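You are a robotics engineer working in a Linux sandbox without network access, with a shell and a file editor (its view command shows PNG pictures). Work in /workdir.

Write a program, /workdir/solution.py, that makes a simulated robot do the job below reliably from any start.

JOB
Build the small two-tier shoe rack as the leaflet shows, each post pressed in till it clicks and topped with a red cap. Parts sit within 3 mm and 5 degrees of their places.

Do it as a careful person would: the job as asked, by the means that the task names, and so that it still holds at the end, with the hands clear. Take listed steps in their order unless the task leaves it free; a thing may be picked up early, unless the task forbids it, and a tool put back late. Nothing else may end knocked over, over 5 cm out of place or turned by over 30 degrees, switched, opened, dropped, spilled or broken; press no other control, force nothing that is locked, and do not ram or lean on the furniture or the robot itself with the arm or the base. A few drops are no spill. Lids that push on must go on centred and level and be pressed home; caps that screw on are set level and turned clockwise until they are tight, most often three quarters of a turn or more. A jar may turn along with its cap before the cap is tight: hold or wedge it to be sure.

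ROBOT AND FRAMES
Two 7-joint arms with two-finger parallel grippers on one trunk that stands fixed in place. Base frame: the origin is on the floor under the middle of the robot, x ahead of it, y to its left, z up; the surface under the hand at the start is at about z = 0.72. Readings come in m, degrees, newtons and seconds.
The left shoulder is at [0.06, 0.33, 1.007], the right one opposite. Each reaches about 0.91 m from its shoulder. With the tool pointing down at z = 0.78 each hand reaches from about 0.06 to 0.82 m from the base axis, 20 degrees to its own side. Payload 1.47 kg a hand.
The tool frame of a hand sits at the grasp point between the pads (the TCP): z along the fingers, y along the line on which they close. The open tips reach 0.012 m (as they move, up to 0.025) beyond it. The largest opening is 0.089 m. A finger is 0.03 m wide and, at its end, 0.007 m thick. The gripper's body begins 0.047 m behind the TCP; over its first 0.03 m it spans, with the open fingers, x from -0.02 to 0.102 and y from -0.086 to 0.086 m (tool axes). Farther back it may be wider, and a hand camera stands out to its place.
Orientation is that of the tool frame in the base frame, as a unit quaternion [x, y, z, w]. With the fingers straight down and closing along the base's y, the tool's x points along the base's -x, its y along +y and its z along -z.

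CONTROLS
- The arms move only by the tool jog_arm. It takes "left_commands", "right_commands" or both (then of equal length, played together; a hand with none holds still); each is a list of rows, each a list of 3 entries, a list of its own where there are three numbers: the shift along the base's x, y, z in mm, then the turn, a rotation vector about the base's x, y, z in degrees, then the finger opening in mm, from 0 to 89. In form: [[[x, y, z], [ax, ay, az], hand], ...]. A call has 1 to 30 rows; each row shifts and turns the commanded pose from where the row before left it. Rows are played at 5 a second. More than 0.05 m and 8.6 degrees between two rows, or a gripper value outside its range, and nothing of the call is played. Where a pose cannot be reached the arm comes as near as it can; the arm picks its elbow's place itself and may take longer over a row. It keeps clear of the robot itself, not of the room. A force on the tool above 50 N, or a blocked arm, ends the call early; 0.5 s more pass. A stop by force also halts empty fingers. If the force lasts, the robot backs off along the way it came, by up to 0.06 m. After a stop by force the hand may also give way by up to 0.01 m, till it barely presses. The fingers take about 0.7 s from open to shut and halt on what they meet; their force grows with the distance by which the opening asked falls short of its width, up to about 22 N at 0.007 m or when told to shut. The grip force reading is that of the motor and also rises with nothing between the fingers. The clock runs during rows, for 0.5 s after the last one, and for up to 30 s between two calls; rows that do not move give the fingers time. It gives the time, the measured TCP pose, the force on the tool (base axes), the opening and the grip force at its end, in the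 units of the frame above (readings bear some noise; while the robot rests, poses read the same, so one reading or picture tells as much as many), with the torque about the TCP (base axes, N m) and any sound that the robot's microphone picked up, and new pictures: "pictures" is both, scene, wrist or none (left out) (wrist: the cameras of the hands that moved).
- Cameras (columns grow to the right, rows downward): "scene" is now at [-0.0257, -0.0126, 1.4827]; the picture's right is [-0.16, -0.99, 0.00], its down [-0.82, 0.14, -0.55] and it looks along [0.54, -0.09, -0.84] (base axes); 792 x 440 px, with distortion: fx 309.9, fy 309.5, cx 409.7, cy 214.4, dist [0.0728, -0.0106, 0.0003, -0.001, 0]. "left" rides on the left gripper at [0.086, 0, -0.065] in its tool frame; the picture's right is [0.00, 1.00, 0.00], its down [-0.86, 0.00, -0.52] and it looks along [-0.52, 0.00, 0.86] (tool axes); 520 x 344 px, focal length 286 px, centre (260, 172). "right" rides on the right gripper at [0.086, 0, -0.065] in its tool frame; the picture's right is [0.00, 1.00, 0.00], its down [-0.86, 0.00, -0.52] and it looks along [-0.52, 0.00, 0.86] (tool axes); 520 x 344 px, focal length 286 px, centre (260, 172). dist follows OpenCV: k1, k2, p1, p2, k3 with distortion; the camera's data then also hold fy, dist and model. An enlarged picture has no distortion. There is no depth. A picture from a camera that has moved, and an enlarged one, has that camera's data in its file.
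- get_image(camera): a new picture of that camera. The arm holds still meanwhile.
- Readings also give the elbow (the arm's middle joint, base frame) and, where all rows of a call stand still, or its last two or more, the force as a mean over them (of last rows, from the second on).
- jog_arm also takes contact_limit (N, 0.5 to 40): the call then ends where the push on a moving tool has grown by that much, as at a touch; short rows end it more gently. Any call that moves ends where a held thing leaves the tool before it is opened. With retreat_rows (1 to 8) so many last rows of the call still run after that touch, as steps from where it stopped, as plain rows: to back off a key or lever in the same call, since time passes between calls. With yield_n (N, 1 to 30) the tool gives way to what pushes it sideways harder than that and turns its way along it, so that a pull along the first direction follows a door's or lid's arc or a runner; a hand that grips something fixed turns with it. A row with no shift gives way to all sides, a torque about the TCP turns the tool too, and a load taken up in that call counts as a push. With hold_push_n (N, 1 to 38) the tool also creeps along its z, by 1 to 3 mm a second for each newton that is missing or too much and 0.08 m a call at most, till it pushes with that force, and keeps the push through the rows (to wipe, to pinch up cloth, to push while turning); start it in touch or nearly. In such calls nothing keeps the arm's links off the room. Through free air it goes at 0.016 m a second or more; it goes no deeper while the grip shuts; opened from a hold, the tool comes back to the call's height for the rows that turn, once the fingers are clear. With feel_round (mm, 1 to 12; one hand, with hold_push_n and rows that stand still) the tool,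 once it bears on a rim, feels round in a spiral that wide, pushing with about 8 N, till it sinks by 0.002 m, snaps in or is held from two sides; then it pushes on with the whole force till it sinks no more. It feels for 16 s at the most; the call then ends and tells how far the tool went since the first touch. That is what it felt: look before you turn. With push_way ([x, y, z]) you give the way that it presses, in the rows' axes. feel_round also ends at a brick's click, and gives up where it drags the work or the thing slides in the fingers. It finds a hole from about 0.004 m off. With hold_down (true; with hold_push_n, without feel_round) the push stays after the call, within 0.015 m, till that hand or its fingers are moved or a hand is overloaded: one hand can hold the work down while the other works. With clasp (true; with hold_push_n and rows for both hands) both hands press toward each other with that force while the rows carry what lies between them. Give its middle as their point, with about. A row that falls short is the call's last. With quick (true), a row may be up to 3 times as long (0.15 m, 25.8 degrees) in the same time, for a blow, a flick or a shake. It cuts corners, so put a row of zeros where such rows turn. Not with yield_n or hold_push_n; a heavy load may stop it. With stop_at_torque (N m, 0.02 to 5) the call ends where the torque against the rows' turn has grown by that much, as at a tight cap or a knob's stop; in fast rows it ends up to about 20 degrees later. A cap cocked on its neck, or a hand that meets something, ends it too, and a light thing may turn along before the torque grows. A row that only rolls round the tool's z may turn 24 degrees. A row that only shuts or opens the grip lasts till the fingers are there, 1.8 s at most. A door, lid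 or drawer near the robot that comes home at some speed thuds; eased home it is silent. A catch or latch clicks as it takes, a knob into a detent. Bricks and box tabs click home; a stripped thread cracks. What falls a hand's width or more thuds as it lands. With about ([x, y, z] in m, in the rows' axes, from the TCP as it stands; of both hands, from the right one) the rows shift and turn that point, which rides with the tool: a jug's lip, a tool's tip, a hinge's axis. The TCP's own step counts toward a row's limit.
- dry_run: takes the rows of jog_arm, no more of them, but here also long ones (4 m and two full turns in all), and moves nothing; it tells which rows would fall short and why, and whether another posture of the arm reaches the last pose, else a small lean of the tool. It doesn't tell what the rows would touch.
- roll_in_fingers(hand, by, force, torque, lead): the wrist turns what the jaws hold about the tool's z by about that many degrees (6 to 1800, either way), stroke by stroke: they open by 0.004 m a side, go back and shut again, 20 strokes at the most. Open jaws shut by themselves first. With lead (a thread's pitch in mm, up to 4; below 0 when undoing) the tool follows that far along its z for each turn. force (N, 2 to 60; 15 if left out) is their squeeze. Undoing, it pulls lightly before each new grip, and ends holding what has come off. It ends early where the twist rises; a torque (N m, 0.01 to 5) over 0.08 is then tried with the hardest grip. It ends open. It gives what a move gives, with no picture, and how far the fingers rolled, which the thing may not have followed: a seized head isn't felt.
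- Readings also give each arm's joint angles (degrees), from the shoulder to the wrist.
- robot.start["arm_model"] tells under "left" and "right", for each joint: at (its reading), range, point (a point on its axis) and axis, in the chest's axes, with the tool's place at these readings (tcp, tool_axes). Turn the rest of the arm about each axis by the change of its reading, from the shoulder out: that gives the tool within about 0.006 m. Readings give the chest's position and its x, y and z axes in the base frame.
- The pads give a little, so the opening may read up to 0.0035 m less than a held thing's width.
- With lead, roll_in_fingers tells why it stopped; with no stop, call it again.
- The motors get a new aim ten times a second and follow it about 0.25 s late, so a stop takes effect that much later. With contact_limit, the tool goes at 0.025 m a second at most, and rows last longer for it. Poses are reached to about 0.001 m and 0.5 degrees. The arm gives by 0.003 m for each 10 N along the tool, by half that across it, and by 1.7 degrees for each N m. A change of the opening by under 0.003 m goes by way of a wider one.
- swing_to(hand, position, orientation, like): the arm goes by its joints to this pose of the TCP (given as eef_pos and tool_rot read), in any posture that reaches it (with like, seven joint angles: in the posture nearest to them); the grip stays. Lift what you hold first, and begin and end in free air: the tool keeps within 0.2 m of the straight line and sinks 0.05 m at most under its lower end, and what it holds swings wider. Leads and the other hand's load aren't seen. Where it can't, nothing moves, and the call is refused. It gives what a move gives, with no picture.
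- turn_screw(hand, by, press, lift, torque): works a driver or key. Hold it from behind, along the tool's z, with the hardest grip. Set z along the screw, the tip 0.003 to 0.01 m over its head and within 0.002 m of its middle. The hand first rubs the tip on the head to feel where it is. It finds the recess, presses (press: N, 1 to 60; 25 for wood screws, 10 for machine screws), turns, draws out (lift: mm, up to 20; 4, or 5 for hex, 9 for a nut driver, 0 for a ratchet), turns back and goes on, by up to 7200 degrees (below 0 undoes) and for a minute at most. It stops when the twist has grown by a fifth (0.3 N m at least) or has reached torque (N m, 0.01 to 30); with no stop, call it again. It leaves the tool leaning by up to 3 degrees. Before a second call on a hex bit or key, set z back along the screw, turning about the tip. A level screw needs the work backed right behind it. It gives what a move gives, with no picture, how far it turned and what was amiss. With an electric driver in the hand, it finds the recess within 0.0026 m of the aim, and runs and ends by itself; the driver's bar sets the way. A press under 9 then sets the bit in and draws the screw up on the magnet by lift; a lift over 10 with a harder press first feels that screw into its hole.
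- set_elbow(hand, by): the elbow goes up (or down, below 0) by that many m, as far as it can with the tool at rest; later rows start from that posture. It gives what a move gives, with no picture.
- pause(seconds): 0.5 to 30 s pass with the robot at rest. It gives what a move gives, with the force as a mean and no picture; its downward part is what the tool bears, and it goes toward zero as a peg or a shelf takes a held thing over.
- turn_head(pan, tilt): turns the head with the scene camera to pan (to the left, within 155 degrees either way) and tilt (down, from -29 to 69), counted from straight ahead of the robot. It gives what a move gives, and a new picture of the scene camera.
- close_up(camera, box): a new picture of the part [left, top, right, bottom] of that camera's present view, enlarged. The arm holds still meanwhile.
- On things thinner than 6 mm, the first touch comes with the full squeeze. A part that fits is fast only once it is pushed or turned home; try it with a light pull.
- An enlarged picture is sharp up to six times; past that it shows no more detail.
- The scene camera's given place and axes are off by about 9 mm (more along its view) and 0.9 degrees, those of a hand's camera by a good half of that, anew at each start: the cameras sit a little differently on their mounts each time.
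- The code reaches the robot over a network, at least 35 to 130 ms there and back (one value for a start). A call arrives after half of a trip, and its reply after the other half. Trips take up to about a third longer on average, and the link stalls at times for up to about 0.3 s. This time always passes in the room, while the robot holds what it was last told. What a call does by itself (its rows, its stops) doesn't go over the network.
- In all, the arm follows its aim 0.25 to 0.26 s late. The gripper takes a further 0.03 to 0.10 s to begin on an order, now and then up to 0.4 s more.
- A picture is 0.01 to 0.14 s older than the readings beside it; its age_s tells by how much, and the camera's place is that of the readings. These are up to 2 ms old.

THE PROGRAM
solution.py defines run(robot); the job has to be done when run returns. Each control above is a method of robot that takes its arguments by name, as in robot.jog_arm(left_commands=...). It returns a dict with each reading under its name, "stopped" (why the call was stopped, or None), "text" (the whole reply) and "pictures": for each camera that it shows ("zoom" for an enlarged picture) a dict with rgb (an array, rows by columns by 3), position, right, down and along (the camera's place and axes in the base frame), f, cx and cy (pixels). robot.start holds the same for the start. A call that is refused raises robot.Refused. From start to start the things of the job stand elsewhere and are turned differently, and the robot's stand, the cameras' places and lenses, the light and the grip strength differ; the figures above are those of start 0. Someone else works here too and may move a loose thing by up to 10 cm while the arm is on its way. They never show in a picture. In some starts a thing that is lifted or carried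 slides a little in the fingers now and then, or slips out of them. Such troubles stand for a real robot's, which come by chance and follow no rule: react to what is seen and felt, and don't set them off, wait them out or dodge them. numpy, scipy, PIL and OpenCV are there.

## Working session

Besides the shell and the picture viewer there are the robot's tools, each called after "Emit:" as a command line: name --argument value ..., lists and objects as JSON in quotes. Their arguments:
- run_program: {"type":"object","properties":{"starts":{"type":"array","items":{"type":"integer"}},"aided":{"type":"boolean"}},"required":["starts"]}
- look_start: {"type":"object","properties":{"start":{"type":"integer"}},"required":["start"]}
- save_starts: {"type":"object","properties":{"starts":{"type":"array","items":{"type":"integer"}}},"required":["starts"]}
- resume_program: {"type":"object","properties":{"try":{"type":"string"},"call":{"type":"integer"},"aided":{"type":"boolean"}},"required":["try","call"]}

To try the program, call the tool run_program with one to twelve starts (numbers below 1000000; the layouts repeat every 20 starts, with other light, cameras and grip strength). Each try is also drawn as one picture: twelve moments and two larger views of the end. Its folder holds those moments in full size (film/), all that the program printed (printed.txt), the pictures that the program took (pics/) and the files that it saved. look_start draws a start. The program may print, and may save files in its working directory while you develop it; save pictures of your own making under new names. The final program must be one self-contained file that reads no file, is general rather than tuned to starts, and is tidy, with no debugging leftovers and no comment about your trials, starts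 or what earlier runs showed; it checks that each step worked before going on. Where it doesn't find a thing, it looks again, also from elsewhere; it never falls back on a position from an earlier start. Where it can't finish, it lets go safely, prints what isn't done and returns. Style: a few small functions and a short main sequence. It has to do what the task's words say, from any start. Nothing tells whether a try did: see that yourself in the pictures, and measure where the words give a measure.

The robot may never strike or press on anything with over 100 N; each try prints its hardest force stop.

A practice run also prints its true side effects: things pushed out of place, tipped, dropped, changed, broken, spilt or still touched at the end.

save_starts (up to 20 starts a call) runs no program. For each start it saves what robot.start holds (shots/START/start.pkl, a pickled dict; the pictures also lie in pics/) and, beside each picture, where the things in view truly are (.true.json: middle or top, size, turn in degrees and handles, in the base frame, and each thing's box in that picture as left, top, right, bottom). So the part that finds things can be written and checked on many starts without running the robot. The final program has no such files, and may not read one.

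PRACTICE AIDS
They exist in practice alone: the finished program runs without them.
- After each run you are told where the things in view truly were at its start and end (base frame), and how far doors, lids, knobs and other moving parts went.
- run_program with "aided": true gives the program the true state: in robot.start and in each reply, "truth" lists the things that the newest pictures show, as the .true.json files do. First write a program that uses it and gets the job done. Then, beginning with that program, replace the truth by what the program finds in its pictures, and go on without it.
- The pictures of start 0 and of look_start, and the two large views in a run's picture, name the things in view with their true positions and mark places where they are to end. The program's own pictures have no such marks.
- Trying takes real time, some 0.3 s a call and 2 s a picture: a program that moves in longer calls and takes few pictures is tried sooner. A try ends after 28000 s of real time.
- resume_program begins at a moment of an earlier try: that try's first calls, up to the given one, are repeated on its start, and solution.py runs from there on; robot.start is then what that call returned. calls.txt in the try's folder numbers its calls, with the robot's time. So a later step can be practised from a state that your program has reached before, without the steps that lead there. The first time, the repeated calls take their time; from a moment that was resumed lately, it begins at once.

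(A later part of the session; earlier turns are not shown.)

```bash
cd /workdir; cat src/3_*.py src/4_*.py
```

```text
# ---------------------------------------------------------------- the arms

SIDES = {"left": 1, "right": -1}
DOWN = pose(turn=180 * Y)
HAND_CAMERA = pose_of_axes((0.086, 0, -0.065), Y, (-0.856, 0, -0.517), (-0.517, 0, 0.856))
UPPER_ARM, FOREARM, WRIST_OFFSET, TOOL_LENGTH = 0.2977, 0.3511, 0.076, 0.247
WIDE_OPEN = 0.089
REST_JOINTS = [-20, -30, -28, 127, -14, 80, 18]


def tool_turn(yaw, tilt=0):
    """Fingers down, turned about the vertical, then tilted towards the camera's side."""
    return pose(turn=yaw * Z) @ DOWN @ pose(turn=tilt * Y)


def finger_boxes(opening):
    """The fingers as boxes in the tool's frame, each as its x, y and z ranges."""
    gap, tip = opening / 2, 0.025 - 0.013 * (opening / WIDE_OPEN) ** 3
    steps = [(0.015, 0.008, tip - 0.02, tip), (0.015, 0.02, -0.03, tip - 0.02),
             (0.02, 0.042, -0.06, tip - 0.04)]
    return [((-half, half), sorted((s * gap, s * (gap + thick))), (top, end))
            for half, thick, top, end in steps for s in (-1, 1)]


def hand_boxes(opening):
    return finger_boxes(opening) + [((-0.025, 0.025), (-0.066, 0.066), (-0.1, -0.045)),
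                                    ((-0.043, 0.043), (-0.058, 0.058), (-0.3, -0.1)),
                                    ((-0.062, -0.03), (-0.02, 0.02), (-0.15, -0.08)),
                                    ((0.03, 0.107), (-0.025, 0.025), (-0.125, -0.044))]


def box_gaps(frames, boxes, balls):
    """For each frame, the least gap between its boxes and the balls."""
    boxes = np.array(boxes, np.float32)
    local = abs(apply(inv(frames), balls[:, :3]).astype(np.float32)[:, :, None] - boxes.mean(2))
    beyond = local - np.ptp(boxes, axis=2) / 2
    gaps = norm(np.maximum(beyond, 0), axis=-1) + np.minimum(beyond.max(-1), 0)
    return (gaps.min(2) - balls[:, 3]).min(1)


class Rig:
    """The robot, its latest readings, and how its cameras truly sit on their mounts."""

    def __init__(self, robot):
        self.robot = robot
        self.readings = dict(robot.start)
        self.pictures = dict(robot.start["pictures"])
        self.mounts = {camera: pose() for camera in ("scene", *SIDES)}
        self.hands = [Hand(self, side) for side in SIDES]
        self.sounds = []
        self.overloads = 0

    def call(self, control, **arguments):
        try:
            reply = getattr(self.robot, control)(**arguments)
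        except self.robot.Refused as reason:
            raise Setback(f"{control} was refused ({reason})") from reason
        self.readings.update(reply)
        self.pictures.update(reply.get("pictures") or {})
        self.sounds.append(str(reply.get("heard", "")))
        self.overloads += "passed its limit" in str(reply.get("stopped"))
        return reply

    def clicked(self):
        return any("snap" in sound or "click" in sound for sound in self.sounds)

    def view(self, camera, points):
        """A new picture, enlarged as far as it can be with these points in it."""
        whole = dict(self.pictures[camera])
        if camera in SIDES:
            frame = self.hand(camera).pose @ HAND_CAMERA
            whole.update(zip(("right", "down", "along", "position"), frame[:3].T))
        wide = View(whole, self.mounts[camera])
        pixels = np.clip(wide.project(np.asarray(points)), 0, wide.size)
        half = np.clip(np.max((np.ptp(pixels, axis=0) + 16) / wide.size), 1 / 6, 1) * wide.size / 2
        middle = np.clip((pixels.min(0) + pixels.max(0)) / 2, half, wide.size - half)
        corners = np.round([*(middle - half), *(middle + half)], 1).tolist()
        view = View(self.call("close_up", camera=camera, box=corners)["pictures"]["zoom"],
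                    self.mounts[camera])
        view.camera = camera
        hands = [self.hand(camera)] if camera in SIDES else self.hands
        view.covered = view.mask_of([b for hand in hands for b in hand.bodies(camera in SIDES)], 3)
        return view

    def hand(self, side):
        return next(hand for hand in self.hands if hand.side == side)


class Hand:
    """One arm: its geometry and its plain moves."""

    def __init__(self, rig, side):
        self.rig, self.side, self.sign = rig, side, SIDES[side]
        chest = pose_of_axes(rig.readings["chest position"], *rig.readings["chest axes"])
        self.shoulder = apply(chest, [rig.readings["arm_model"][side]["point"][0]])[0]
        self.rest = shifted(tool_turn(180 + 60 * self.sign), (0.25, 0.62 * self.sign, 1.05))
        self.asked = WIDE_OPEN

    def reading(self, name):
        return np.array(self.rig.readings[f"{self.side}_{name}"])

    @property
    def pose(self):
        turn = Rotation.from_quat(self.reading("tool_rot")).as_rotvec(degrees=True)
        return pose(self.reading("eef_pos"), turn)

    def bodies(self, fingers_only):
        opening = float(self.reading("opening"))
        boxes = finger_boxes(opening) if fingers_only else hand_boxes(opening)
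        bodies = [apply(self.pose, box(*ranges)) for ranges in boxes]
        if not fingers_only:
            ball = lathe((-0.05, 0.02), (-0.02, 0.05), (0.02, 0.05), (0.05, 0.02))
            wrist, elbow = self.posture(self.pose)[0], self.reading("elbow")
            outside = unit(np.cross(wrist - elbow, np.cross(elbow - self.shoulder, wrist - elbow)))
            bodies += [np.vstack([ball + wrist, ball + joint])
                       for joint in (apply(self.pose, [-TOOL_LENGTH * Z]), elbow + 0.085 * outside)]
        return bodies

    def posture(self, tools):
        """For tool poses: the wrist's place, the reach to spare, and the last joint's twist."""
        along = tools[..., :3, 2]
        flange = tools[..., :3, 3] - TOOL_LENGTH * along
        level = unit((flange - self.shoulder) * (1, 1, 0))
        outward = unit(level - dot(level, along)[..., None] * along)
        wrist = flange - WRIST_OFFSET * outward
        spare = UPPER_ARM + FOREARM - norm(wrist - self.shoulder, axis=-1)
        twist = np.arctan2(dot(outward, tools[..., :3, 1]), dot(outward, tools[..., :3, 0]))
        return wrist, spare, np.degrees(twist)

    def route(self, targets, step=0.04):
        """The poses from here through the targets, turning the way that the wrist allows."""
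        poses, twist = [self.pose], self.sign * self.reading("joint angles")[6]
        for end in targets:
            start, turn = poses[-1], turn_between(poses[-1], end)

            def leg(count, spin):
                shares = np.linspace(0, 1, count + 1)[:, None]
                turns = (Rotation.from_rotvec(shares * spin * Z, degrees=True)
                         * Rotation.from_rotvec(shares * turn, degrees=True))
                frames = np.tile(start, (count + 1, 1, 1))
                frames[:, :3, :3] = turns.as_matrix() @ start[:3, :3]
                return shifted(frames, shares * (end[:3, 3] - start[:3, 3]))

            twists = np.unwrap(self.posture(leg(24, 0))[2], period=360)
            twist += twists[-1] - twists[0]
            spin = -360 * np.sign(twist) if abs(twist) > 184 else 0
            twist += spin
            fine = leg(24, spin)
            angle = sum(norm(turn_between(a, b)) for a, b in zip(fine, fine[1:]))
            poses += list(leg(int(max(distance(start, end) / step, angle / 7.5)) + 1, spin)[1:])
        return np.array(poses)

    def play(self, rows, **limits):
        """Plays rows of (shift, turn). Tells whether they all ran."""
        rows = [[(1000 * np.array(shift)).tolist(), np.array(turn, float).tolist(), 1000 * self.asked]
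                for shift, turn in rows]
        return not any(self.rig.call("jog_arm", **{f"{self.side}_commands": rows[k:k + 30]},
                                     **limits)["stopped"] for k in range(0, len(rows), 30))

    def move(self, *targets, step=0.04):
        """Goes through the targets. Tells whether it arrived."""
        poses = self.route(targets, step)
        rows = [(b[:3, 3] - a[:3, 3], turn_between(a, b)) for a, b in zip(poses, poses[1:])]
        return (self.play(rows) and distance(self.pose, poses[-1]) < 0.012
                and norm(turn_between(self.pose, poses[-1])) < 4)

    def settle(self, target):
        """Goes to a pose near by and takes out what error is left."""
        overloads, aim = self.rig.overloads, target
        for _ in range(4):
            self.move(aim, step=0.02)
            if self.rig.overloads > overloads:
                raise Setback("the hand met something")
            if distance(self.pose, target) < 0.0006 and norm(turn_between(self.pose, target)) < 0.2:
                return
            aim = towards(self.pose, target, 0.7)
        if distance(self.pose, target) > 0.004:
            raise Setback("the hand did not get where it should")

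    def lower(self, drop, force, step):
        """Goes straight down until it feels this force. Tells whether it got all the way."""
        count = int(drop / step) + 1
        return self.play([(-drop / count * Z, 0 * Z)] * count, contact_limit=force)

    def press(self, force, slide=0 * Z, **feeling):
        """Presses down with this force for a moment. Tells whether the hand sank meanwhile."""
        height = self.pose[2, 3]
        self.play([(slide / 6, 0 * Z)] * 6, hold_push_n=force, push_way=[0, 0, -1], **feeling)
        return self.pose[2, 3] < height - 0.005

    def fingers(self, opening):
        self.asked = opening
        self.play([(0 * Z, 0 * Z)] * 2)

    def holds(self, kind):
        return kind.width - 0.0035 < self.reading("opening") < 2 * kind.radius + 0.0035

    def unfold(self):
        """Swings to the resting pose, with the elbow up and the wrist untwisted."""
        if abs(self.reading("joint angles") - REST_JOINTS).max() > 15:
            with suppress(Setback):  # the arm can work on in the posture that it has
                self.rig.call("swing_to", hand=self.side, position=self.rest[:3, 3].tolist(),
                              orientation=Rotation.from_matrix(self.rest[:3, :3]).as_quat().tolist(),
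                              like=REST_JOINTS)


# ---------------------------------------------------------------- what is where

BOARD_HEIGHT = 0.731
LYING = [pose(turn=yaw * Z) for yaw in range(0, 180, 2)]


class Bench:
    """The rack as far as it is built, the loose parts and the leaflet."""

    def __init__(self, rig):
        self.rig = rig
        self.rack = None       # the lower tier's pose
        self.origin = None     # its pose when first seen
        self.leaflet = None
        self.built = []        # (kind, index of its seat)
        self.doubtful = set()  # the same, where a part was brought but not seen to sit
        self.loose = []
        self.taken = []        # parts as they lay when they were picked up
        self.refuted = []      # finds that a close look did not bear out

    @property
    def board(self):
        return self.rack[2, 3]

    def open_seats(self, kind):
        return [k for k in range(len(kind.seats)) if (kind, k) not in self.built]

    def next_seat(self):
        """The first open seat in the leaflet's order, as (kind, index), or None."""
        return next(((kind, k) for kind in STEPS for k in self.open_seats(kind)), None)

    def uppermost(self):
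        """The filled seats whose parts are not yet held in place by later ones."""
        kinds = [kind for kind, _ in self.built]
        return [(kind, k) for kind, k in self.built if {POST: RAIL, RAIL: ROD}.get(kind) not in kinds]

    def built_parts(self):
        return [Part(kind, self.rack @ kind.seats[k]) for kind, k in self.built]

    def rack_shape(self):
        shape = Shape(list(TIER.pieces), list(TIER.blanks))
        for kind, k in self.built:
            bodies = shape.pieces if kind in (POST, RAIL) else shape.blanks
            bodies += Part(kind, kind.seats[k]).bodies()
        return shape

    def leaflet_bodies(self):
        return [] if self.leaflet is None else [apply(self.leaflet, LEAFLET.pieces[0])]

    def note_clutter(self, view, but=None, rack=True, steel=True):
        """Marks where other known things show in the view, with or without the bright steel rods."""
        things = [(part.shape, part.pose) for part in self.loose if part is not but]
        things += [(self.rack_shape(), self.rack)] * rack
        bodies = [apply(frame, body) for shape, frame in things
                  for body in shape.pieces + shape.blanks * steel]
        view.cluttered = view.printed | view.mask_of(bodies, 1)
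        return view

    def holders(self):
        """The stands that parts have been seen in, each as a frame and balls."""
        return [(shifted(self.origin, (part.pose - self.origin)[:3, 3] * (1, 1, 0)), balls)
                for part in self.loose + self.taken for balls in part.kind.holder
                if abs(part.pose[2, 3] - self.board - part.kind.heights[0]) < 0.004]

    def balls(self, but=None, holders=True):
        """Everything that a hand must keep clear of."""
        tier = [chain((-0.108, y, 0.012), (0.108, y, 0.012), 0.013) for y in (-0.14, 0.14)]
        tier += [chain((x, -0.13, 0.013), (x, 0.13, 0.013), 0.006, 0.02) for x in NOTCHES]
        tier += [[(x, y, 0.03, 0.013)] for x, y in CORNERS]
        groups = [(self.rack, np.vstack(tier))] + (self.holders() if holders else [])
        if self.leaflet is not None:
            groups += [(self.leaflet, chain((0.005, -0.205, z), (0.005, 0.205, z), 0.016, 0.03))
                       for z in np.linspace(0.01, 0.29, 10)]
        balls = [np.column_stack([apply(frame, b[:, :3]), b[:, 3]]) for frame, b in groups]
        return np.vstack(balls + [part.balls() for part in self.built_parts() + self.loose
                                  if part is not but])

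    def area(self, sideways=(-0.62, 0.56)):
        """The corners of the space in which parts may lie, or of a stretch of it."""
        return apply(self.origin, np.vstack([box((-0.27, 0.34), sideways, (0,)),
                                             box((0.2,), np.clip(sideways, -0.42, 0.2), (0.17,))]))

    def find_rack(self, view, middles):
        """Finds the lower tier by its two dark bars, in a view that may be off along its axis."""
        height, eye = middles[0, 2] - 0.012, view.pose[:3, 3]
        bars = [bar if bar[0, 0] > 0 else bar @ HALF_TURN
                for bar in stick_guesses(RAIL, view, middles, LYING, 10)]
        bars_and_ends = (lambda e: e.points[:, 1] > 0, lambda e: e.points[:, 1] < 0,
                         lambda e: abs(e.points[:, 0]) > 0.1)
        shape, best = self.rack_shape(), 0.6
        for bar, side, nearer in product(bars, (-1, 1), (0, 0.025, -0.025, 0.05, -0.05)):
            guess = shifted(bar @ pose((0, 0.14 * side, -0.012)), nearer * (eye - bar[:3, 3]))
            frame = fit(shape, guess, [view], (0.01, 0.01, 0.01, 1, 1, 3))
            share = min(support(shape, frame, [view], among) for among in bars_and_ends)
            if share > best:
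                yaw = np.degrees(np.arctan2(frame[1, 0], frame[0, 0]))
                middle = view.point_at(view.project(frame[:3, 3]), height)
                self.rack, best = pose(middle, yaw * Z), share
            if best > 0.85:
                break
        return best > 0.6

    def follow_rack(self, views):
        """Updates the rack's pose from the scene camera's view and a hand's. Either may mislead."""
        shape = self.rack_shape()
        starts = [self.rack @ pose((x, y, 0)) for x, y in product((0, 0.012, -0.012), repeat=2)]
        fits = [best_fit(shape, starts, some, FLAT_SLACK) for some in (views[:1], views, views[-1:])]
        good = [frame for (frame, share), least in zip(fits, (0.65, 0.55, 0.8)) if share > least]
        if good:
            self.rack = towards(good[0], good[:2][-1], 0.5)
        else:
            views[0].cluttered = views[0].mask([])
            if not self.find_rack(views[0], grid(self.rack[:2, 3], 0.2, 0.32, self.board + 0.012)):
                raise Setback("the rack is not to be seen")
            self.rack = fit(shape, self.rack, views, FLAT_SLACK)
        return support(shape, self.rack, views)

    def calibrate(self, views, mount_slack, rack_slack, reaches, matched=None):
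        """Fits the rack's pose and the mounts of the cameras named in mount_slack together."""
        cameras = list(mount_slack)

        def mount(values, camera):
            change = values[6 + 6 * cameras.index(camera):] if camera in cameras else np.zeros(6)
            return self.rig.mounts[camera] @ nudge(change)

        def model(values):
            rack = self.rack @ nudge(values)
            return [inv(view.given @ mount(values, view.camera)) @ rack for view in views]

        slack = np.concatenate([rack_slack] + [np.repeat(mount_slack[c], 3) for c in cameras])
        values = align(self.rack_shape(), views, model, slack, reaches, matched)
        self.rack = self.rack @ nudge(values)
        self.rig.mounts = {camera: mount(values, camera) for camera in self.rig.mounts}
        for view in views:
            view.pose = view.given @ self.rig.mounts[view.camera]
        return min(np.median([support(self.rack_shape(), self.rack, [view]) for view in views
                              if view.camera == camera]) for camera in cameras)

    def rack_edges(self, view):
        """The rack's edges in a view whose camera may be well off its given place."""
        shifts = sorted(product(0.016 * np.arange(-3, 4), repeat=2), key=norm)
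        frame, _ = best_fit(self.rack_shape(), [self.rack @ pose((x, y, 0)) for x, y in shifts],
                            [view], (0.01, 0.01, 0.01, 1, 1, 2), 0.7)
        return match_edges(self.rack_shape(), view, inv(view.pose) @ frame, 0.002)

    def find_leaflet(self, view):
        """Finds the leaflet that leans behind the rack."""
        starts = [self.rack @ pose((x, y, -0.011), yaw * Z) @ pose(turn=27 * Y)
                  for yaw, x, y in product((0, 9, -9), (0.19, 0.15, 0.23),
                                           (0, -0.04, 0.04, -0.08, 0.08, -0.12, 0.12))]
        frame, share = best_fit(LEAFLET, starts, [view], (0.03, 0.03, 0.001, 0.1, 2, 6), 0.9,
                                reaches=(0.03, 0.015, 0.008, 0.004, 0.002))
        self.leaflet = frame if share > 0.3 else starts[0]

    def survey(self, view, wanted):
        """Checks the loose parts that the view should show, and searches it for the missing ones.

        Parts of the wanted kind are also sought where they may have fallen.
        """
        view.printed = view.mask_of(self.leaflet_bodies(), 1)
        for part in list(self.loose) if view.camera == "scene" else []:
            if self.note_clutter(view, but=part).shows(part.spine()):
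                part.pose = fit(part.shape, part.pose, [view], FLAT_SLACK)
                if belief(part, view) < 0.6:
                    self.loose.remove(part)
        for kind, stances in ((POST, [UPRIGHT]), (RAIL, LYING), (ROD, LYING), (CAP, [UPRIGHT])):
            self.find_parts(kind, view, [(stances, kind.heights[0])], fallen=False)
        rests = [(LYING, height) for height in wanted.heights[1:]]
        if wanted is not CAP:
            leans = [pose(turn=np.degrees(rise / wanted.half) * Y) for rise in (0.015, -0.015)]
            rests.append(([stance @ lean for stance in LYING for lean in leans], 0.02))
        self.find_parts(wanted, view, rests, fallen=wanted is not CAP)

    def missing(self, kind):
        return len(self.open_seats(kind)) - len(self.loose_parts(kind))

    def loose_parts(self, kind):
        return [part for part in self.loose if part.kind is kind]

    def guesses(self, kind, view, stances, height):
        low, high = self.area().min(0)[:2], self.area().max(0)[:2]
        if kind is CAP:
            view.covered |= view.mask_of([body for part in self.built_parts() if part.kind is CAP
                                          for body in part.bodies()], 4)
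            return [shifted(UPRIGHT, spot) for spot in red_guesses(view, self.board + height)
                    if (low < spot[:2]).all() and (spot[:2] < high).all()]
        middles = grid((low + high) / 2, *(high - low) / 2, self.board + height)
        middles = middles[sample(view.covered | view.printed, view.project(middles), 1) == 0]
        return stick_guesses(kind, view, middles, stances, 16)

    def find_parts(self, kind, view, rests, fallen):
        """Adds the missing parts of a kind that fit the view well in one of these rests.

        A rest is stances and a height. One view cannot tell how high a fallen part lies.
        """
        count = None
        while self.missing(kind) > 0 and count != len(self.loose):
            count = len(self.loose)
            self.note_clutter(view)
            parts = [refit(Part(kind, guess), [view], self.board)[0]
                     for rest in rests for guess in self.guesses(kind, view, *rest)]
            for part in sorted(parts, key=lambda part: -belief(part, view)):
                doubts = sum(other.kind is kind and distance(other.pose, part.pose) < 0.015
                             for other in self.refuted)
                if (self.missing(kind) > 0 and doubts < 2 and (fallen or not self.collides(part))
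                        and belief(part, self.note_clutter(view)) > 0.5):
                    self.loose.append(part)

    def seated(self, kind, seat, views):
        """How well the views bear out that a seat is filled."""
        built, self.built = self.built, [entry for entry in self.built if entry != (kind, seat)]
        views = [self.note_clutter(view, rack=kind is not CAP) for view in views]
        self.built = built
        frame = fit(kind.shape, self.rack @ kind.seats[seat], views, (0.0003,) * 3 + (0.2,) * 3,
                    reaches=(0.002, 0.0012))
        if kind is RAIL and notch_evidence(frame, views) < 0:
            return 0
        return support(kind.shape, frame, views)

    def on_rack(self, part):
        """Whether some of a loose part lies on or in the rack, where it is in the way."""
        return (abs(apply(inv(self.rack), part.spine())[:, :2]) < (0.11, 0.15)).all(1).any()

    def collides(self, part):
        """Whether the part would lie within another one."""
        mine, others = part.balls(), self.balls(but=part, holders=False)
        gaps = norm(mine[:, None, :3] - others[:, :3], axis=-1) - mine[:, None, 3] - others[:, 3]
        return gaps.min() < -0.008
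```

```bash
cd /workdir; cat src/5_*.py; sed -n 1,200p src/6_*.py
```

```text
# ---------------------------------------------------------------- choosing grasps and ways

TRAVEL_HEIGHT = 0.215  # of the lowest point of a hand, over the board
ROBOT_FRONT = 0.13     # how far the trunk and the arms' bases stand out
SPINS = [pose(turn=angle * X) for angle in range(0, 360, 15)]


def grasps(part, board, rough):
    """Tool poses from which the part can be gripped, each with a cost for being off its middle.

    Rough ones do only for moving it to a better place.
    """
    kind, axis = part.kind, part.pose[:3, 0]
    yaws, tilts, rolls, shifts = range(0, 360, 15), (0, 12, 24, -12, -24), (0,), (0,)
    if abs(axis[2]) < 0.7:
        yaws = np.degrees(np.arctan2(axis[1], axis[0])) + np.array([0, 180])
        rolls += (10, -10, 20, -20) * (kind is ROD)
        shifts += (0.02, -0.02) * (kind is RAIL)
        if rough and kind is not CAP:
            shifts += tuple(np.linspace(-1, 1, 11) * (kind.half - 0.008) - kind.pinch)
    if axis[2] < 0.7 and kind in (POST, CAP) or rough:
        tilts += (36, 44, 52, 60)
    fingers = np.vstack([box(*ranges) for ranges in finger_boxes(kind.opening)[:2]])
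    depth = -0.002 if part.roll else kind.depth  # a tipped rail is held by its upper half
    tools, costs = [], []
    for yaw, tilt, roll, shift in product(yaws, tilts, rolls, shifts):
        pinch = apply(part.pose, [(kind.pinch + shift) * X])[0]
        tool = shifted(tool_turn(yaw, tilt) @ pose(turn=roll * X), pinch) @ pose(-0.013 * Z)
        tips = apply(tool, fingers * (1, 0, 1))[:, 2].min()
        lift = max(pinch[2] - depth - tips, board + 0.002 - apply(tool, fingers)[:, 2].min())
        tools.append(shifted(tool, lift * (Z - tool[:3, 1] * tool[2, 1])))
        costs.append(20 * abs(shift + kind.pinch * rough))
    return np.array(tools), np.array(costs)


def centred(grip):
    """A part's pose in the tool's frame once the pads have centred it and squared it up."""
    along = unit(grip[:3, 0] * (1, 0, 1))
    across = max(Y, -Y, np.cross(along, Y), np.cross(Y, along), key=lambda way: way @ grip[:3, 1])
    return pose_of_axes(grip[:3, 3] * (1, 0, 1), along, across, np.cross(along, across))


def righting(part, place):
    """The pose at this place from which a tipped rail topples a quarter turn towards upright."""
    if not part.roll:
        return place
    return shifted(place @ pose(turn={-1: -42, 1: 42, 2: 123}[part.roll] * X), 0.015 * Z)


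def equivalents(kind, frames):
    """The poses in which a part of this kind fills these places equally well."""
    turns = SPINS if kind.round else [pose()]
    if kind is ROD:
        turns = turns + [HALF_TURN @ turn for turn in turns]
    return np.array([frame @ turn for frame in frames for turn in turns])


@dataclass
class Plan:
    cost: float
    hand: Hand
    part: Part
    grasp: np.ndarray


class Planner:
    """Weighs tool poses by reach, tilt, twist and the room around the hand."""

    def __init__(self, bench):
        self.bench = bench
        self.balked = []  # tool poses at which the fingers met something unknown
        self.variety = 0  # grows with each setback, so that the next try goes another way
        self.chance = np.random.default_rng(0)

    def whim(self, count):
        return self.variety * self.chance.random(count)

    def high_enough(self, tools):
        """How far tool poses must rise to pass over the rack."""
        corners = np.vstack([box(*ranges) for ranges in hand_boxes(0.04)])
        return self.bench.board + TRAVEL_HEIGHT - apply(tools, corners)[..., 2].min(-1)

    def ways_out(self, tools, kind, slanted):
        """For each pose, the one just clear of the part's seat, and the one at travel height."""
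        clear = shifted(tools, (kind.engage + 0.008) * Z)
        away = tools[..., :3, 2] / np.minimum(tools[..., 2:3, 2], -0.3) if slanted else Z
        return clear, shifted(clear, np.maximum(self.high_enough(clear), 0)[..., None] * away)

    def room(self, hand, tools, opening, balls):
        """The least gap around the hand and the forearm in each pose."""
        boxes = hand_boxes(opening)
        nearest = apply(tools, np.vstack([box(*ranges) for ranges in boxes[4:]])).min(-2)
        over_board, ahead = nearest[:, 2] - self.bench.board - 0.008, nearest[:, 0] - ROBOT_FRONT
        wrist = hand.posture(tools)[0]
        forearm = np.stack([wrist + share * (hand.shoulder + 0.15 * Z - wrist)
                            for share in (0, 0.12, 0.24)], axis=1)
        tall = balls[balls[:, 2] > self.bench.board + 0.02]
        beside = (norm(forearm[:, :, None] - tall[:, :3], axis=-1) - tall[:, 3]).min((1, 2)) - 0.06
        return np.minimum.reduce([box_gaps(tools, boxes, balls), over_board, ahead, beside])

    def costs(self, hand, stages, opening, balls):
        """The cost of each option, given as poses at its stages; infinite where it can't be done."""
        _, spare, twist = hand.posture(stages)
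        tilt = np.degrees(np.arccos(np.clip(-stages[0, :, 2, 2], -1, 1)))
        spare, folded, cost = spare.min(0), spare.max(0), np.full(stages.shape[1], np.inf)
        fine = (spare > 0.006) & (folded < 0.505) & (tilt < 62)
        if fine.any():
            room = np.min([self.room(hand, tools[fine], opening, balls) for tools in stages], axis=0)
            cost[fine] = np.where(room > -0.005, 2 * np.maximum(1 - room / 0.012, 0) ** 2, np.inf)
        strain = np.maximum(1 - spare / 0.035, 0) ** 2 + np.maximum((folded - 0.46) / 0.045, 0) ** 2
        other_arm = norm(stages[0, :, :2, 3] - hand.shoulder[:2] * (1, -1), axis=-1)
        strain += np.maximum((0.3 - other_arm) / 0.06, 0) ** 2
        return cost + tilt / 40 + strain - 0.4 * spare + 0.2 + 0.7 * (twist[0] / 180) ** 6

    def approaches(self, hand, tools, kind, balls):
        """For each tool pose its cost and the poses on the better way out."""
        options = []
        for slanted in (False, True):
            clear, high = self.ways_out(tools, kind, slanted)
            stages = np.array([tools, clear, (2 * clear + high) / 3, (clear + 2 * high) / 3, high])
            options.append((self.costs(hand, stages, kind.opening, balls) + 0.05 * slanted, high))
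            if options[0][0].min() < 0.6 and len(tools) > 1:
                break
        costs, highs = (np.array(values) for values in zip(*options))
        return costs.min(0), clear, highs[costs.argmin(0), np.arange(len(tools))]

    def landing(self, hand, part, grip, goals, near=None):
        """The best tool pose that puts the part at one of the goals: cost, pose, clear, high."""
        tools = goals @ inv(grip)
        tools = tools[tools[:, 2, 2] < -0.45]
        if not len(tools):
            return np.inf, None, None, None
        costs, clear, high = self.approaches(hand, tools, part.kind, self.bench.balls(but=part))
        if near is not None:
            costs = costs + [norm(turn_between(near, tool)) / 60 for tool in tools]
        best = costs.argmin()
        return costs[best], tools[best], clear[best], high[best]

    def plan(self, parts, goals, hands, rough=False):
        """The best way to bring one of the parts to one of the goals, or None."""
        options = []
        for hand, part in product(hands, parts):
            tools, extra = grasps(part, self.bench.board, rough)
            extra = extra + 1.5 * distance(part.pose, goals[0]) + self.whim(len(tools))
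            for balked in self.balked:
                near = norm(tools[:, :3, 3] - balked[:3, 3], axis=1) < 0.06
                extra += 2 * near * (tools[:, :3, 1] @ balked[:3, 1]) ** 4
            costs = extra + self.approaches(hand, tools, part.kind, self.bench.balls(but=part))[0]
            options += [Plan(cost, hand, part, tool) for cost, tool in zip(costs, tools)
                        if np.isfinite(cost)]
        best, weighed = None, {}
        for option in sorted(options, key=lambda option: option.cost):
            if best and option.cost > best.cost:
                break
            grip = inv(option.grasp) @ option.part.pose
            key = (option.hand, *np.round(grip[:3, 0], 1), *np.round(grip[:3, 3], 2))
            if key not in weighed:
                weighed[key] = self.landing(option.hand, option.part, grip, goals)[0]
            option.cost += weighed[key]
            if option.cost < (best.cost if best else np.inf):
                best = option
        return best

    def touch(self, part, shift, hands):
        """The best way to set the shut fingertips on a part's top and slide them, or None."""
        shut, balls = Part(replace(part.kind, opening=0), part.pose), self.bench.balls(but=part)
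        top = np.vstack(part.bodies())[:, 2].max()
        for along, tilt in product((0, 0.25, -0.25), (0, 15, 30, 45)):
            spot = (*apply(part.pose, [along * part.kind.half * X])[0, :2], top)
            tools = np.array([shifted(tool_turn(yaw, tilt), spot) for yaw in range(0, 360, 15)])
            tools = tools @ pose((0.014 * (tilt > 0), 0, -0.025))  # their lowest edge goes there
            costs = np.max([[self.approaches(hand, shifted(tools, way), shut.kind, balls)[0]
                             for hand in hands] for way in (0 * Z, shift)], axis=0)
            if costs.min() < 3:
                hand, best = np.unravel_index(costs.argmin(), costs.shape)
                return Plan(costs.min(), hands[hand], shut, tools[best])
        return None

    def way_clear(self, part):
        """The shift that gives a crowded part lying on the board the most room, or None."""
        if part.stands or part.pose[2, 3] > self.bench.board + part.kind.radius + 0.003:
            return None
        shifts, balls = 0.03 * np.roll(ring(), -1, axis=1), self.bench.balls(but=part)
        gaps = np.array([box_gaps(np.array([shifted(part.pose, share * shift) for shift in shifts]),
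                                  part.kind.bulk, balls) for share in (0, 0.3, 0.6, 1)])
        gain = (np.minimum(gaps[-1], 0.03) - gaps[0]) * (gaps.min(0) > gaps[0] - 0.002)
        return shifts[gain.argmax()] if gain.max() > 0.005 else None

    def viewpoints(self, hand, point, part=None, standoff=0.3, unlike=()):
        """Tool poses at travel height whose camera looks at the point, with their costs."""
        cameras = np.array([tool_turn(yaw, tilt) @ HAND_CAMERA
                            for yaw in range(0, 360, 30) for tilt in (-12, 0, 15, 30)])
        sight = cameras[:, :3, 2]
        tools = shifted(cameras, point - cameras[:, :3, 3] - standoff * sight) @ inv(HAND_CAMERA)
        tools = shifted(tools, np.maximum(self.high_enough(tools), 0)[:, None] * sight / sight[:, 2:])
        balls = self.bench.balls(part)
        costs = self.costs(hand, tools[None], WIDE_OPEN, balls + (0, 0, 0, 0.01))
        slant = np.degrees(np.arccos(-sight[:, 2]))
        for view in unlike:
            costs += 4 * (sight @ unit(point - view.pose[:3, 3]) > 0.92)
        for weight, length in ((1, standoff + 0.01), (0.5, 0.5)) if part is not None else ():
            line = [((-0.008, 0.008), (-0.008, 0.008), (0, length))]
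            costs += weight * (box_gaps(tools @ HAND_CAMERA, line, balls) < 0.004)
        if part is not None and part.kind is POST and part.stands:
            costs += np.maximum(30 - slant, 0) / 8
        elif part is not None and part.kind is CAP or standoff > 0.3:
            costs += slant / 25
        return tools, costs + self.whim(len(tools))

    def way(self, hand, end, load=None):
        """Targets that bring the hand, and its load, safely to the end."""
        start, balls = hand.pose, self.bench.balls(but=load and load.part)
        vias = [(*apply(self.bench.rack, [(x, y, 0)])[0, :2], max(start[2, 3], end[2, 3]) + up)
                for up in (0, 0.07, 0.14) for x in (0, -0.2, 0.06) for y in (0, -0.24, 0.24)]
        ways = sorted(([shifted(tool, via - tool[:3, 3]) for tool in (start, end)] + [end]
                       for via in vias),
                      key=lambda way: distance(start, way[0]) + distance(way[0], end))
        best = -np.inf, None
        for way in [[end]] + ways:
            poses = hand.route(way, 0.02)
            gaps = self.room(hand, poses, float(hand.reading("opening")), balls)
            if load:
                gaps = np.minimum(gaps, box_gaps(poses @ load.grip, load.part.kind.bulk, balls))
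            margins = np.minimum(gaps, hand.posture(poses)[1] + 0.012)
            best = max(best, (margins.min(), way), key=lambda option: option[0])
            if best[0] > min(0.018, margins[0] - 0.003, margins[-1] - 0.003):
                break
        return best[1]


# ---------------------------------------------------------------- the job

ATTEMPTS = 12  # setbacks allowed for one seat
OVERLOADS = 4  # stops by force allowed in all
HEAD_POSES = ((0, 55), (25, 50), (-25, 50), (0, 40), (0, 66))


@dataclass
class Load:
    """A part in the fingers."""
    hand: Hand
    part: Part
    grip: np.ndarray   # its pose in the tool's frame
    place: np.ndarray  # where it lay
    grasp: np.ndarray  # the tool's pose as it was gripped


class Builder:
    def __init__(self, robot):
        self.rig = Rig(robot)
        self.bench = Bench(self.rig)
        self.planner = Planner(self.bench)
        self.load = None

    def hand_near(self, frame):
        return self.rig.hand("left" if frame[1, 3] > 0 else "right")

    def travel(self, hand, end):
        """Brings one hand to a pose at travel height, with the other one out of the way."""
        for other in self.rig.hands:
            if other is not hand:
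                self.park(other)
        arrived = hand.move(*self.planner.way(hand, end, self.load))
        self.check_load()
        if not arrived:
            raise Setback("the arm was stopped on its way")

    def rise(self, hand, margin=0):
        lift = self.planner.high_enough(hand.pose) + margin
        if lift > 0.005:
            hand.move(shifted(hand.pose, lift * Z), step=0.02)

    def park(self, hand):
        for _ in range(2):
            if distance(hand.pose, hand.rest) > 0.03:
                self.rise(hand)
                hand.move(*self.planner.way(hand, hand.rest))
                if distance(hand.pose, hand.rest) < 0.2:  # a swing by the joints needs room
                    hand.unfold()

    def check_load(self):
        if self.load and self.load.hand.reading("opening") < 0.003:
            hand, kind, self.load = self.load.hand, self.load.part.kind, None
            hand.fingers(kind.opening)
            raise Setback(f"a {kind.name} has slipped out")

    def rack_view(self, camera, extra=()):
        corners = apply(self.bench.rack, box((-0.13, 0.13), (-0.165, 0.165), (0, 0.2)))
        return self.bench.note_clutter(self.rig.view(camera, [*corners, *extra]), rack=False)

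    def locate_rack(self, first):
        """Turns the head, from this one of its poses on, until it finds the lower tier; faces that."""
        bench, rig = self.bench, self.rig
        for pan, tilt in np.roll(HEAD_POSES, -first, axis=0).tolist():
            rig.call("turn_head", pan=pan, tilt=tilt)
            whole = View(rig.pictures["scene"], pose())
            middle = whole.point_at(whole.centre, BOARD_HEIGHT)
            view = rig.view("scene", box((-0.3, 0.3), (-0.45, 0.45), (0,)) + middle)
            if bench.find_rack(view, grid(middle, 0.33, 0.45, BOARD_HEIGHT + 0.012)):
                bench.origin = bench.rack
                bearing = np.degrees(np.arctan2(bench.rack[1, 3], bench.rack[0, 3]))
                rig.call("turn_head", pan=20 * int(bearing / 20), tilt=55)
                return bench.find_leaflet(rig.view("scene", bench.area()))
        raise Setback("the lower tier was not found")

    def prepare(self, setbacks):
        """Clears the view, finds the rack and calibrates the three cameras on it."""
        bench, rig = self.bench, self.rig
        for hand in rig.hands:
            here = hand.pose
            hand.move(shifted(here, (min(0.4 - here[0, 3], 0), 0, max(1.07 - here[2, 3], 0))))
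            hand.unfold()
        rig.mounts = {camera: pose() for camera in rig.mounts}
        self.locate_rack(first=setbacks)
        views = [self.rack_view("scene")]
        for hand in rig.hands:
            views += self.views_round_rack(hand)
        self.park(rig.hands[-1])
        slack = {"left": (0.005, 0.5), "right": (0.005, 0.5), "scene": (0.01, 1)}
        if bench.calibrate(views, slack, (0.015, 0.015, 0.0003, 0.02, 0.02, 2),
                           (0.03, 0.006, 0.004, 0.002, 0.0012, 0.0012),
                           [bench.rack_edges(view) for view in views]) < 0.65:
            raise Setback("the cameras do not agree on the rack")
        bench.origin = bench.rack
        bench.find_leaflet(rig.view("scene", bench.area()))

    def views_round_rack(self, hand):
        """Pictures of the rack from all round, by turns slanted and from above."""
        tools, costs = self.planner.viewpoints(hand, self.bench.rack[:3, 3] + 0.02 * Z)
        twists, tilts = hand.posture(tools)[2], np.degrees(np.arcsin(tools[:, 2, 0]))
        views = []
        for twist, tilt in ((-130, -12), (-65, 30), (0, -12), (65, 30), (130, -12)):
            unlike = abs(twists - twist) / 40 + abs(tilts - tilt) / 12
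            self.travel(hand, tools[np.argmin(costs + unlike)])
            views.append(self.rack_view(hand.side))
        return views

    def look_around(self, kind, thorough):
        """Surveys the bench with the scene camera and, while such parts are missing, the hands'."""
        bench = self.bench
        for hand in self.rig.hands:
            self.park(hand)
        for sideways in ((-0.62, 0.02), (-0.08, 0.56)):
            bench.survey(self.rig.view("scene", bench.area(sideways)), kind)
        for y, x in product((-0.42, -0.22, 0, 0.22, 0.42), (-0.12, 0.08)):
            if not bench.loose_parts(kind) or thorough and bench.missing(kind):
                spot = bench.origin @ pose((x, y, 0))
                hand = self.face(self.hand_near(spot), spot[:3, 3], standoff=0.4)
                if hand:
                    bench.survey(self.rig.view(hand.side, apply(spot, box(*[(-1, 1)] * 3))), kind)

    def face(self, preferred, point, near=None, **options):
        """Points a hand's camera at a spot. Gives the hand that did, or None if neither can."""
        near, choices = preferred.pose if near is None else near, []
        for hand in self.rig.hands:
            tools, costs = self.planner.viewpoints(hand, point, **options)
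            turns = [norm(turn_between(near, tool)) / 120 for tool in tools]
            costs += turns if hand is preferred else 2
            choices.append((costs.min(), hand, tools[costs.argmin()]))
        cost, hand, tool = min(choices, key=lambda choice: choice[0])
        if np.isfinite(cost):
            hand.asked = WIDE_OPEN
            with suppress(Setback):  # a picture from short of that pose may do as well
                self.travel(hand, tool)
            return hand
        return None

    def part_view(self, camera, part, margin=0.015):
        corners = np.vstack([part.balls()[:, :3] + shift for shift in box(*[(-1, 1)] * 3)
                             * (part.kind.radius + margin)])
        return self.bench.note_clutter(self.rig.view(camera, corners), but=part)

    def examine(self, part, hand, grasp):
        """Takes a close look at the part from two sides before it is gripped."""
        views = []
        for _ in range(2):
            hand = self.face(hand, part.pose[:3, 3], grasp, part=part, unlike=views)
            if not hand:
                raise Setback(f"no way to look at a {part.kind.name}")
            views.append(self.part_view(hand.side, part, 0.025))
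        seen = pin_down(part, views, self.rig.pictures["scene"]["position"], self.bench.board)
        if seen and (part.kind is not RAIL or notch_evidence(seen.pose, views) > 0.3):
            part.pose = seen.pose
            return
        self.bench.loose.remove(part)
        self.bench.refuted.append(part)
        raise Setback("a rail shows no notches" if seen else f"a {part.kind.name} is not where it was")

    def still_there(self, hand, part):
        """A last look before the fingers go down. A rod's tips show only to the scene camera."""
        camera, slack = ("scene", 0.003) if part.kind is ROD else (hand.side, 0.001)
        views = [self.part_view(camera, part)]
        frame = fit(part.shape, part.pose, views, (slack,) * 3 + (0.5,) * 3)
        hidden = part.kind is ROD and not any(views[0].shows(end[None]) for end in part.spine()[::2])
        return hidden or support(part.shape, frame, views) > 0.5

    def hover(self, plan):
        """Brings the fingers to just above a planned grasp. Gives the two poses on the way out."""
        hand, part = plan.hand, plan.part
        _, (clear,), (high,) = self.planner.approaches(hand, plan.grasp[None], part.kind,
                                                       self.bench.balls(but=part))
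        hand.asked = part.kind.opening
        self.travel(hand, high)
        above = shifted(plan.grasp, 0.03 * Z)
        hand.move(clear if clear[2, 3] > above[2, 3] else above, step=0.025)
        hand.settle(above)
        return clear, high

    def press_on(self, part, force, shift=0 * Z):
        """Presses, and slides, the shut fingertips on a part. Tells whether it lay at that height."""
        plan = self.planner.touch(part, shift, self.rig.hands)
        if not plan:
            return False
        hand, high = plan.hand, self.hover(plan)[1]
        touched = not hand.lower(0.035, force=3, step=0.002)
        while touched and hand.press(force, slide=shift):
            shift = 0 * Z
        level = hand.pose[2, 3] < plan.grasp[2, 3] + 0.0025
        hand.move(shifted(hand.pose, (high[2, 3] - hand.pose[2, 3]) * Z), step=0.025)
        return touched and level

    def draw_aside(self, part):
        """Slides a part that lies too close to something into the open, if there is a way."""
        shift = self.planner.way_clear(part)
        if shift is not None:
            self.press_on(part, 4, shift)

    def pick(self, plan):
```

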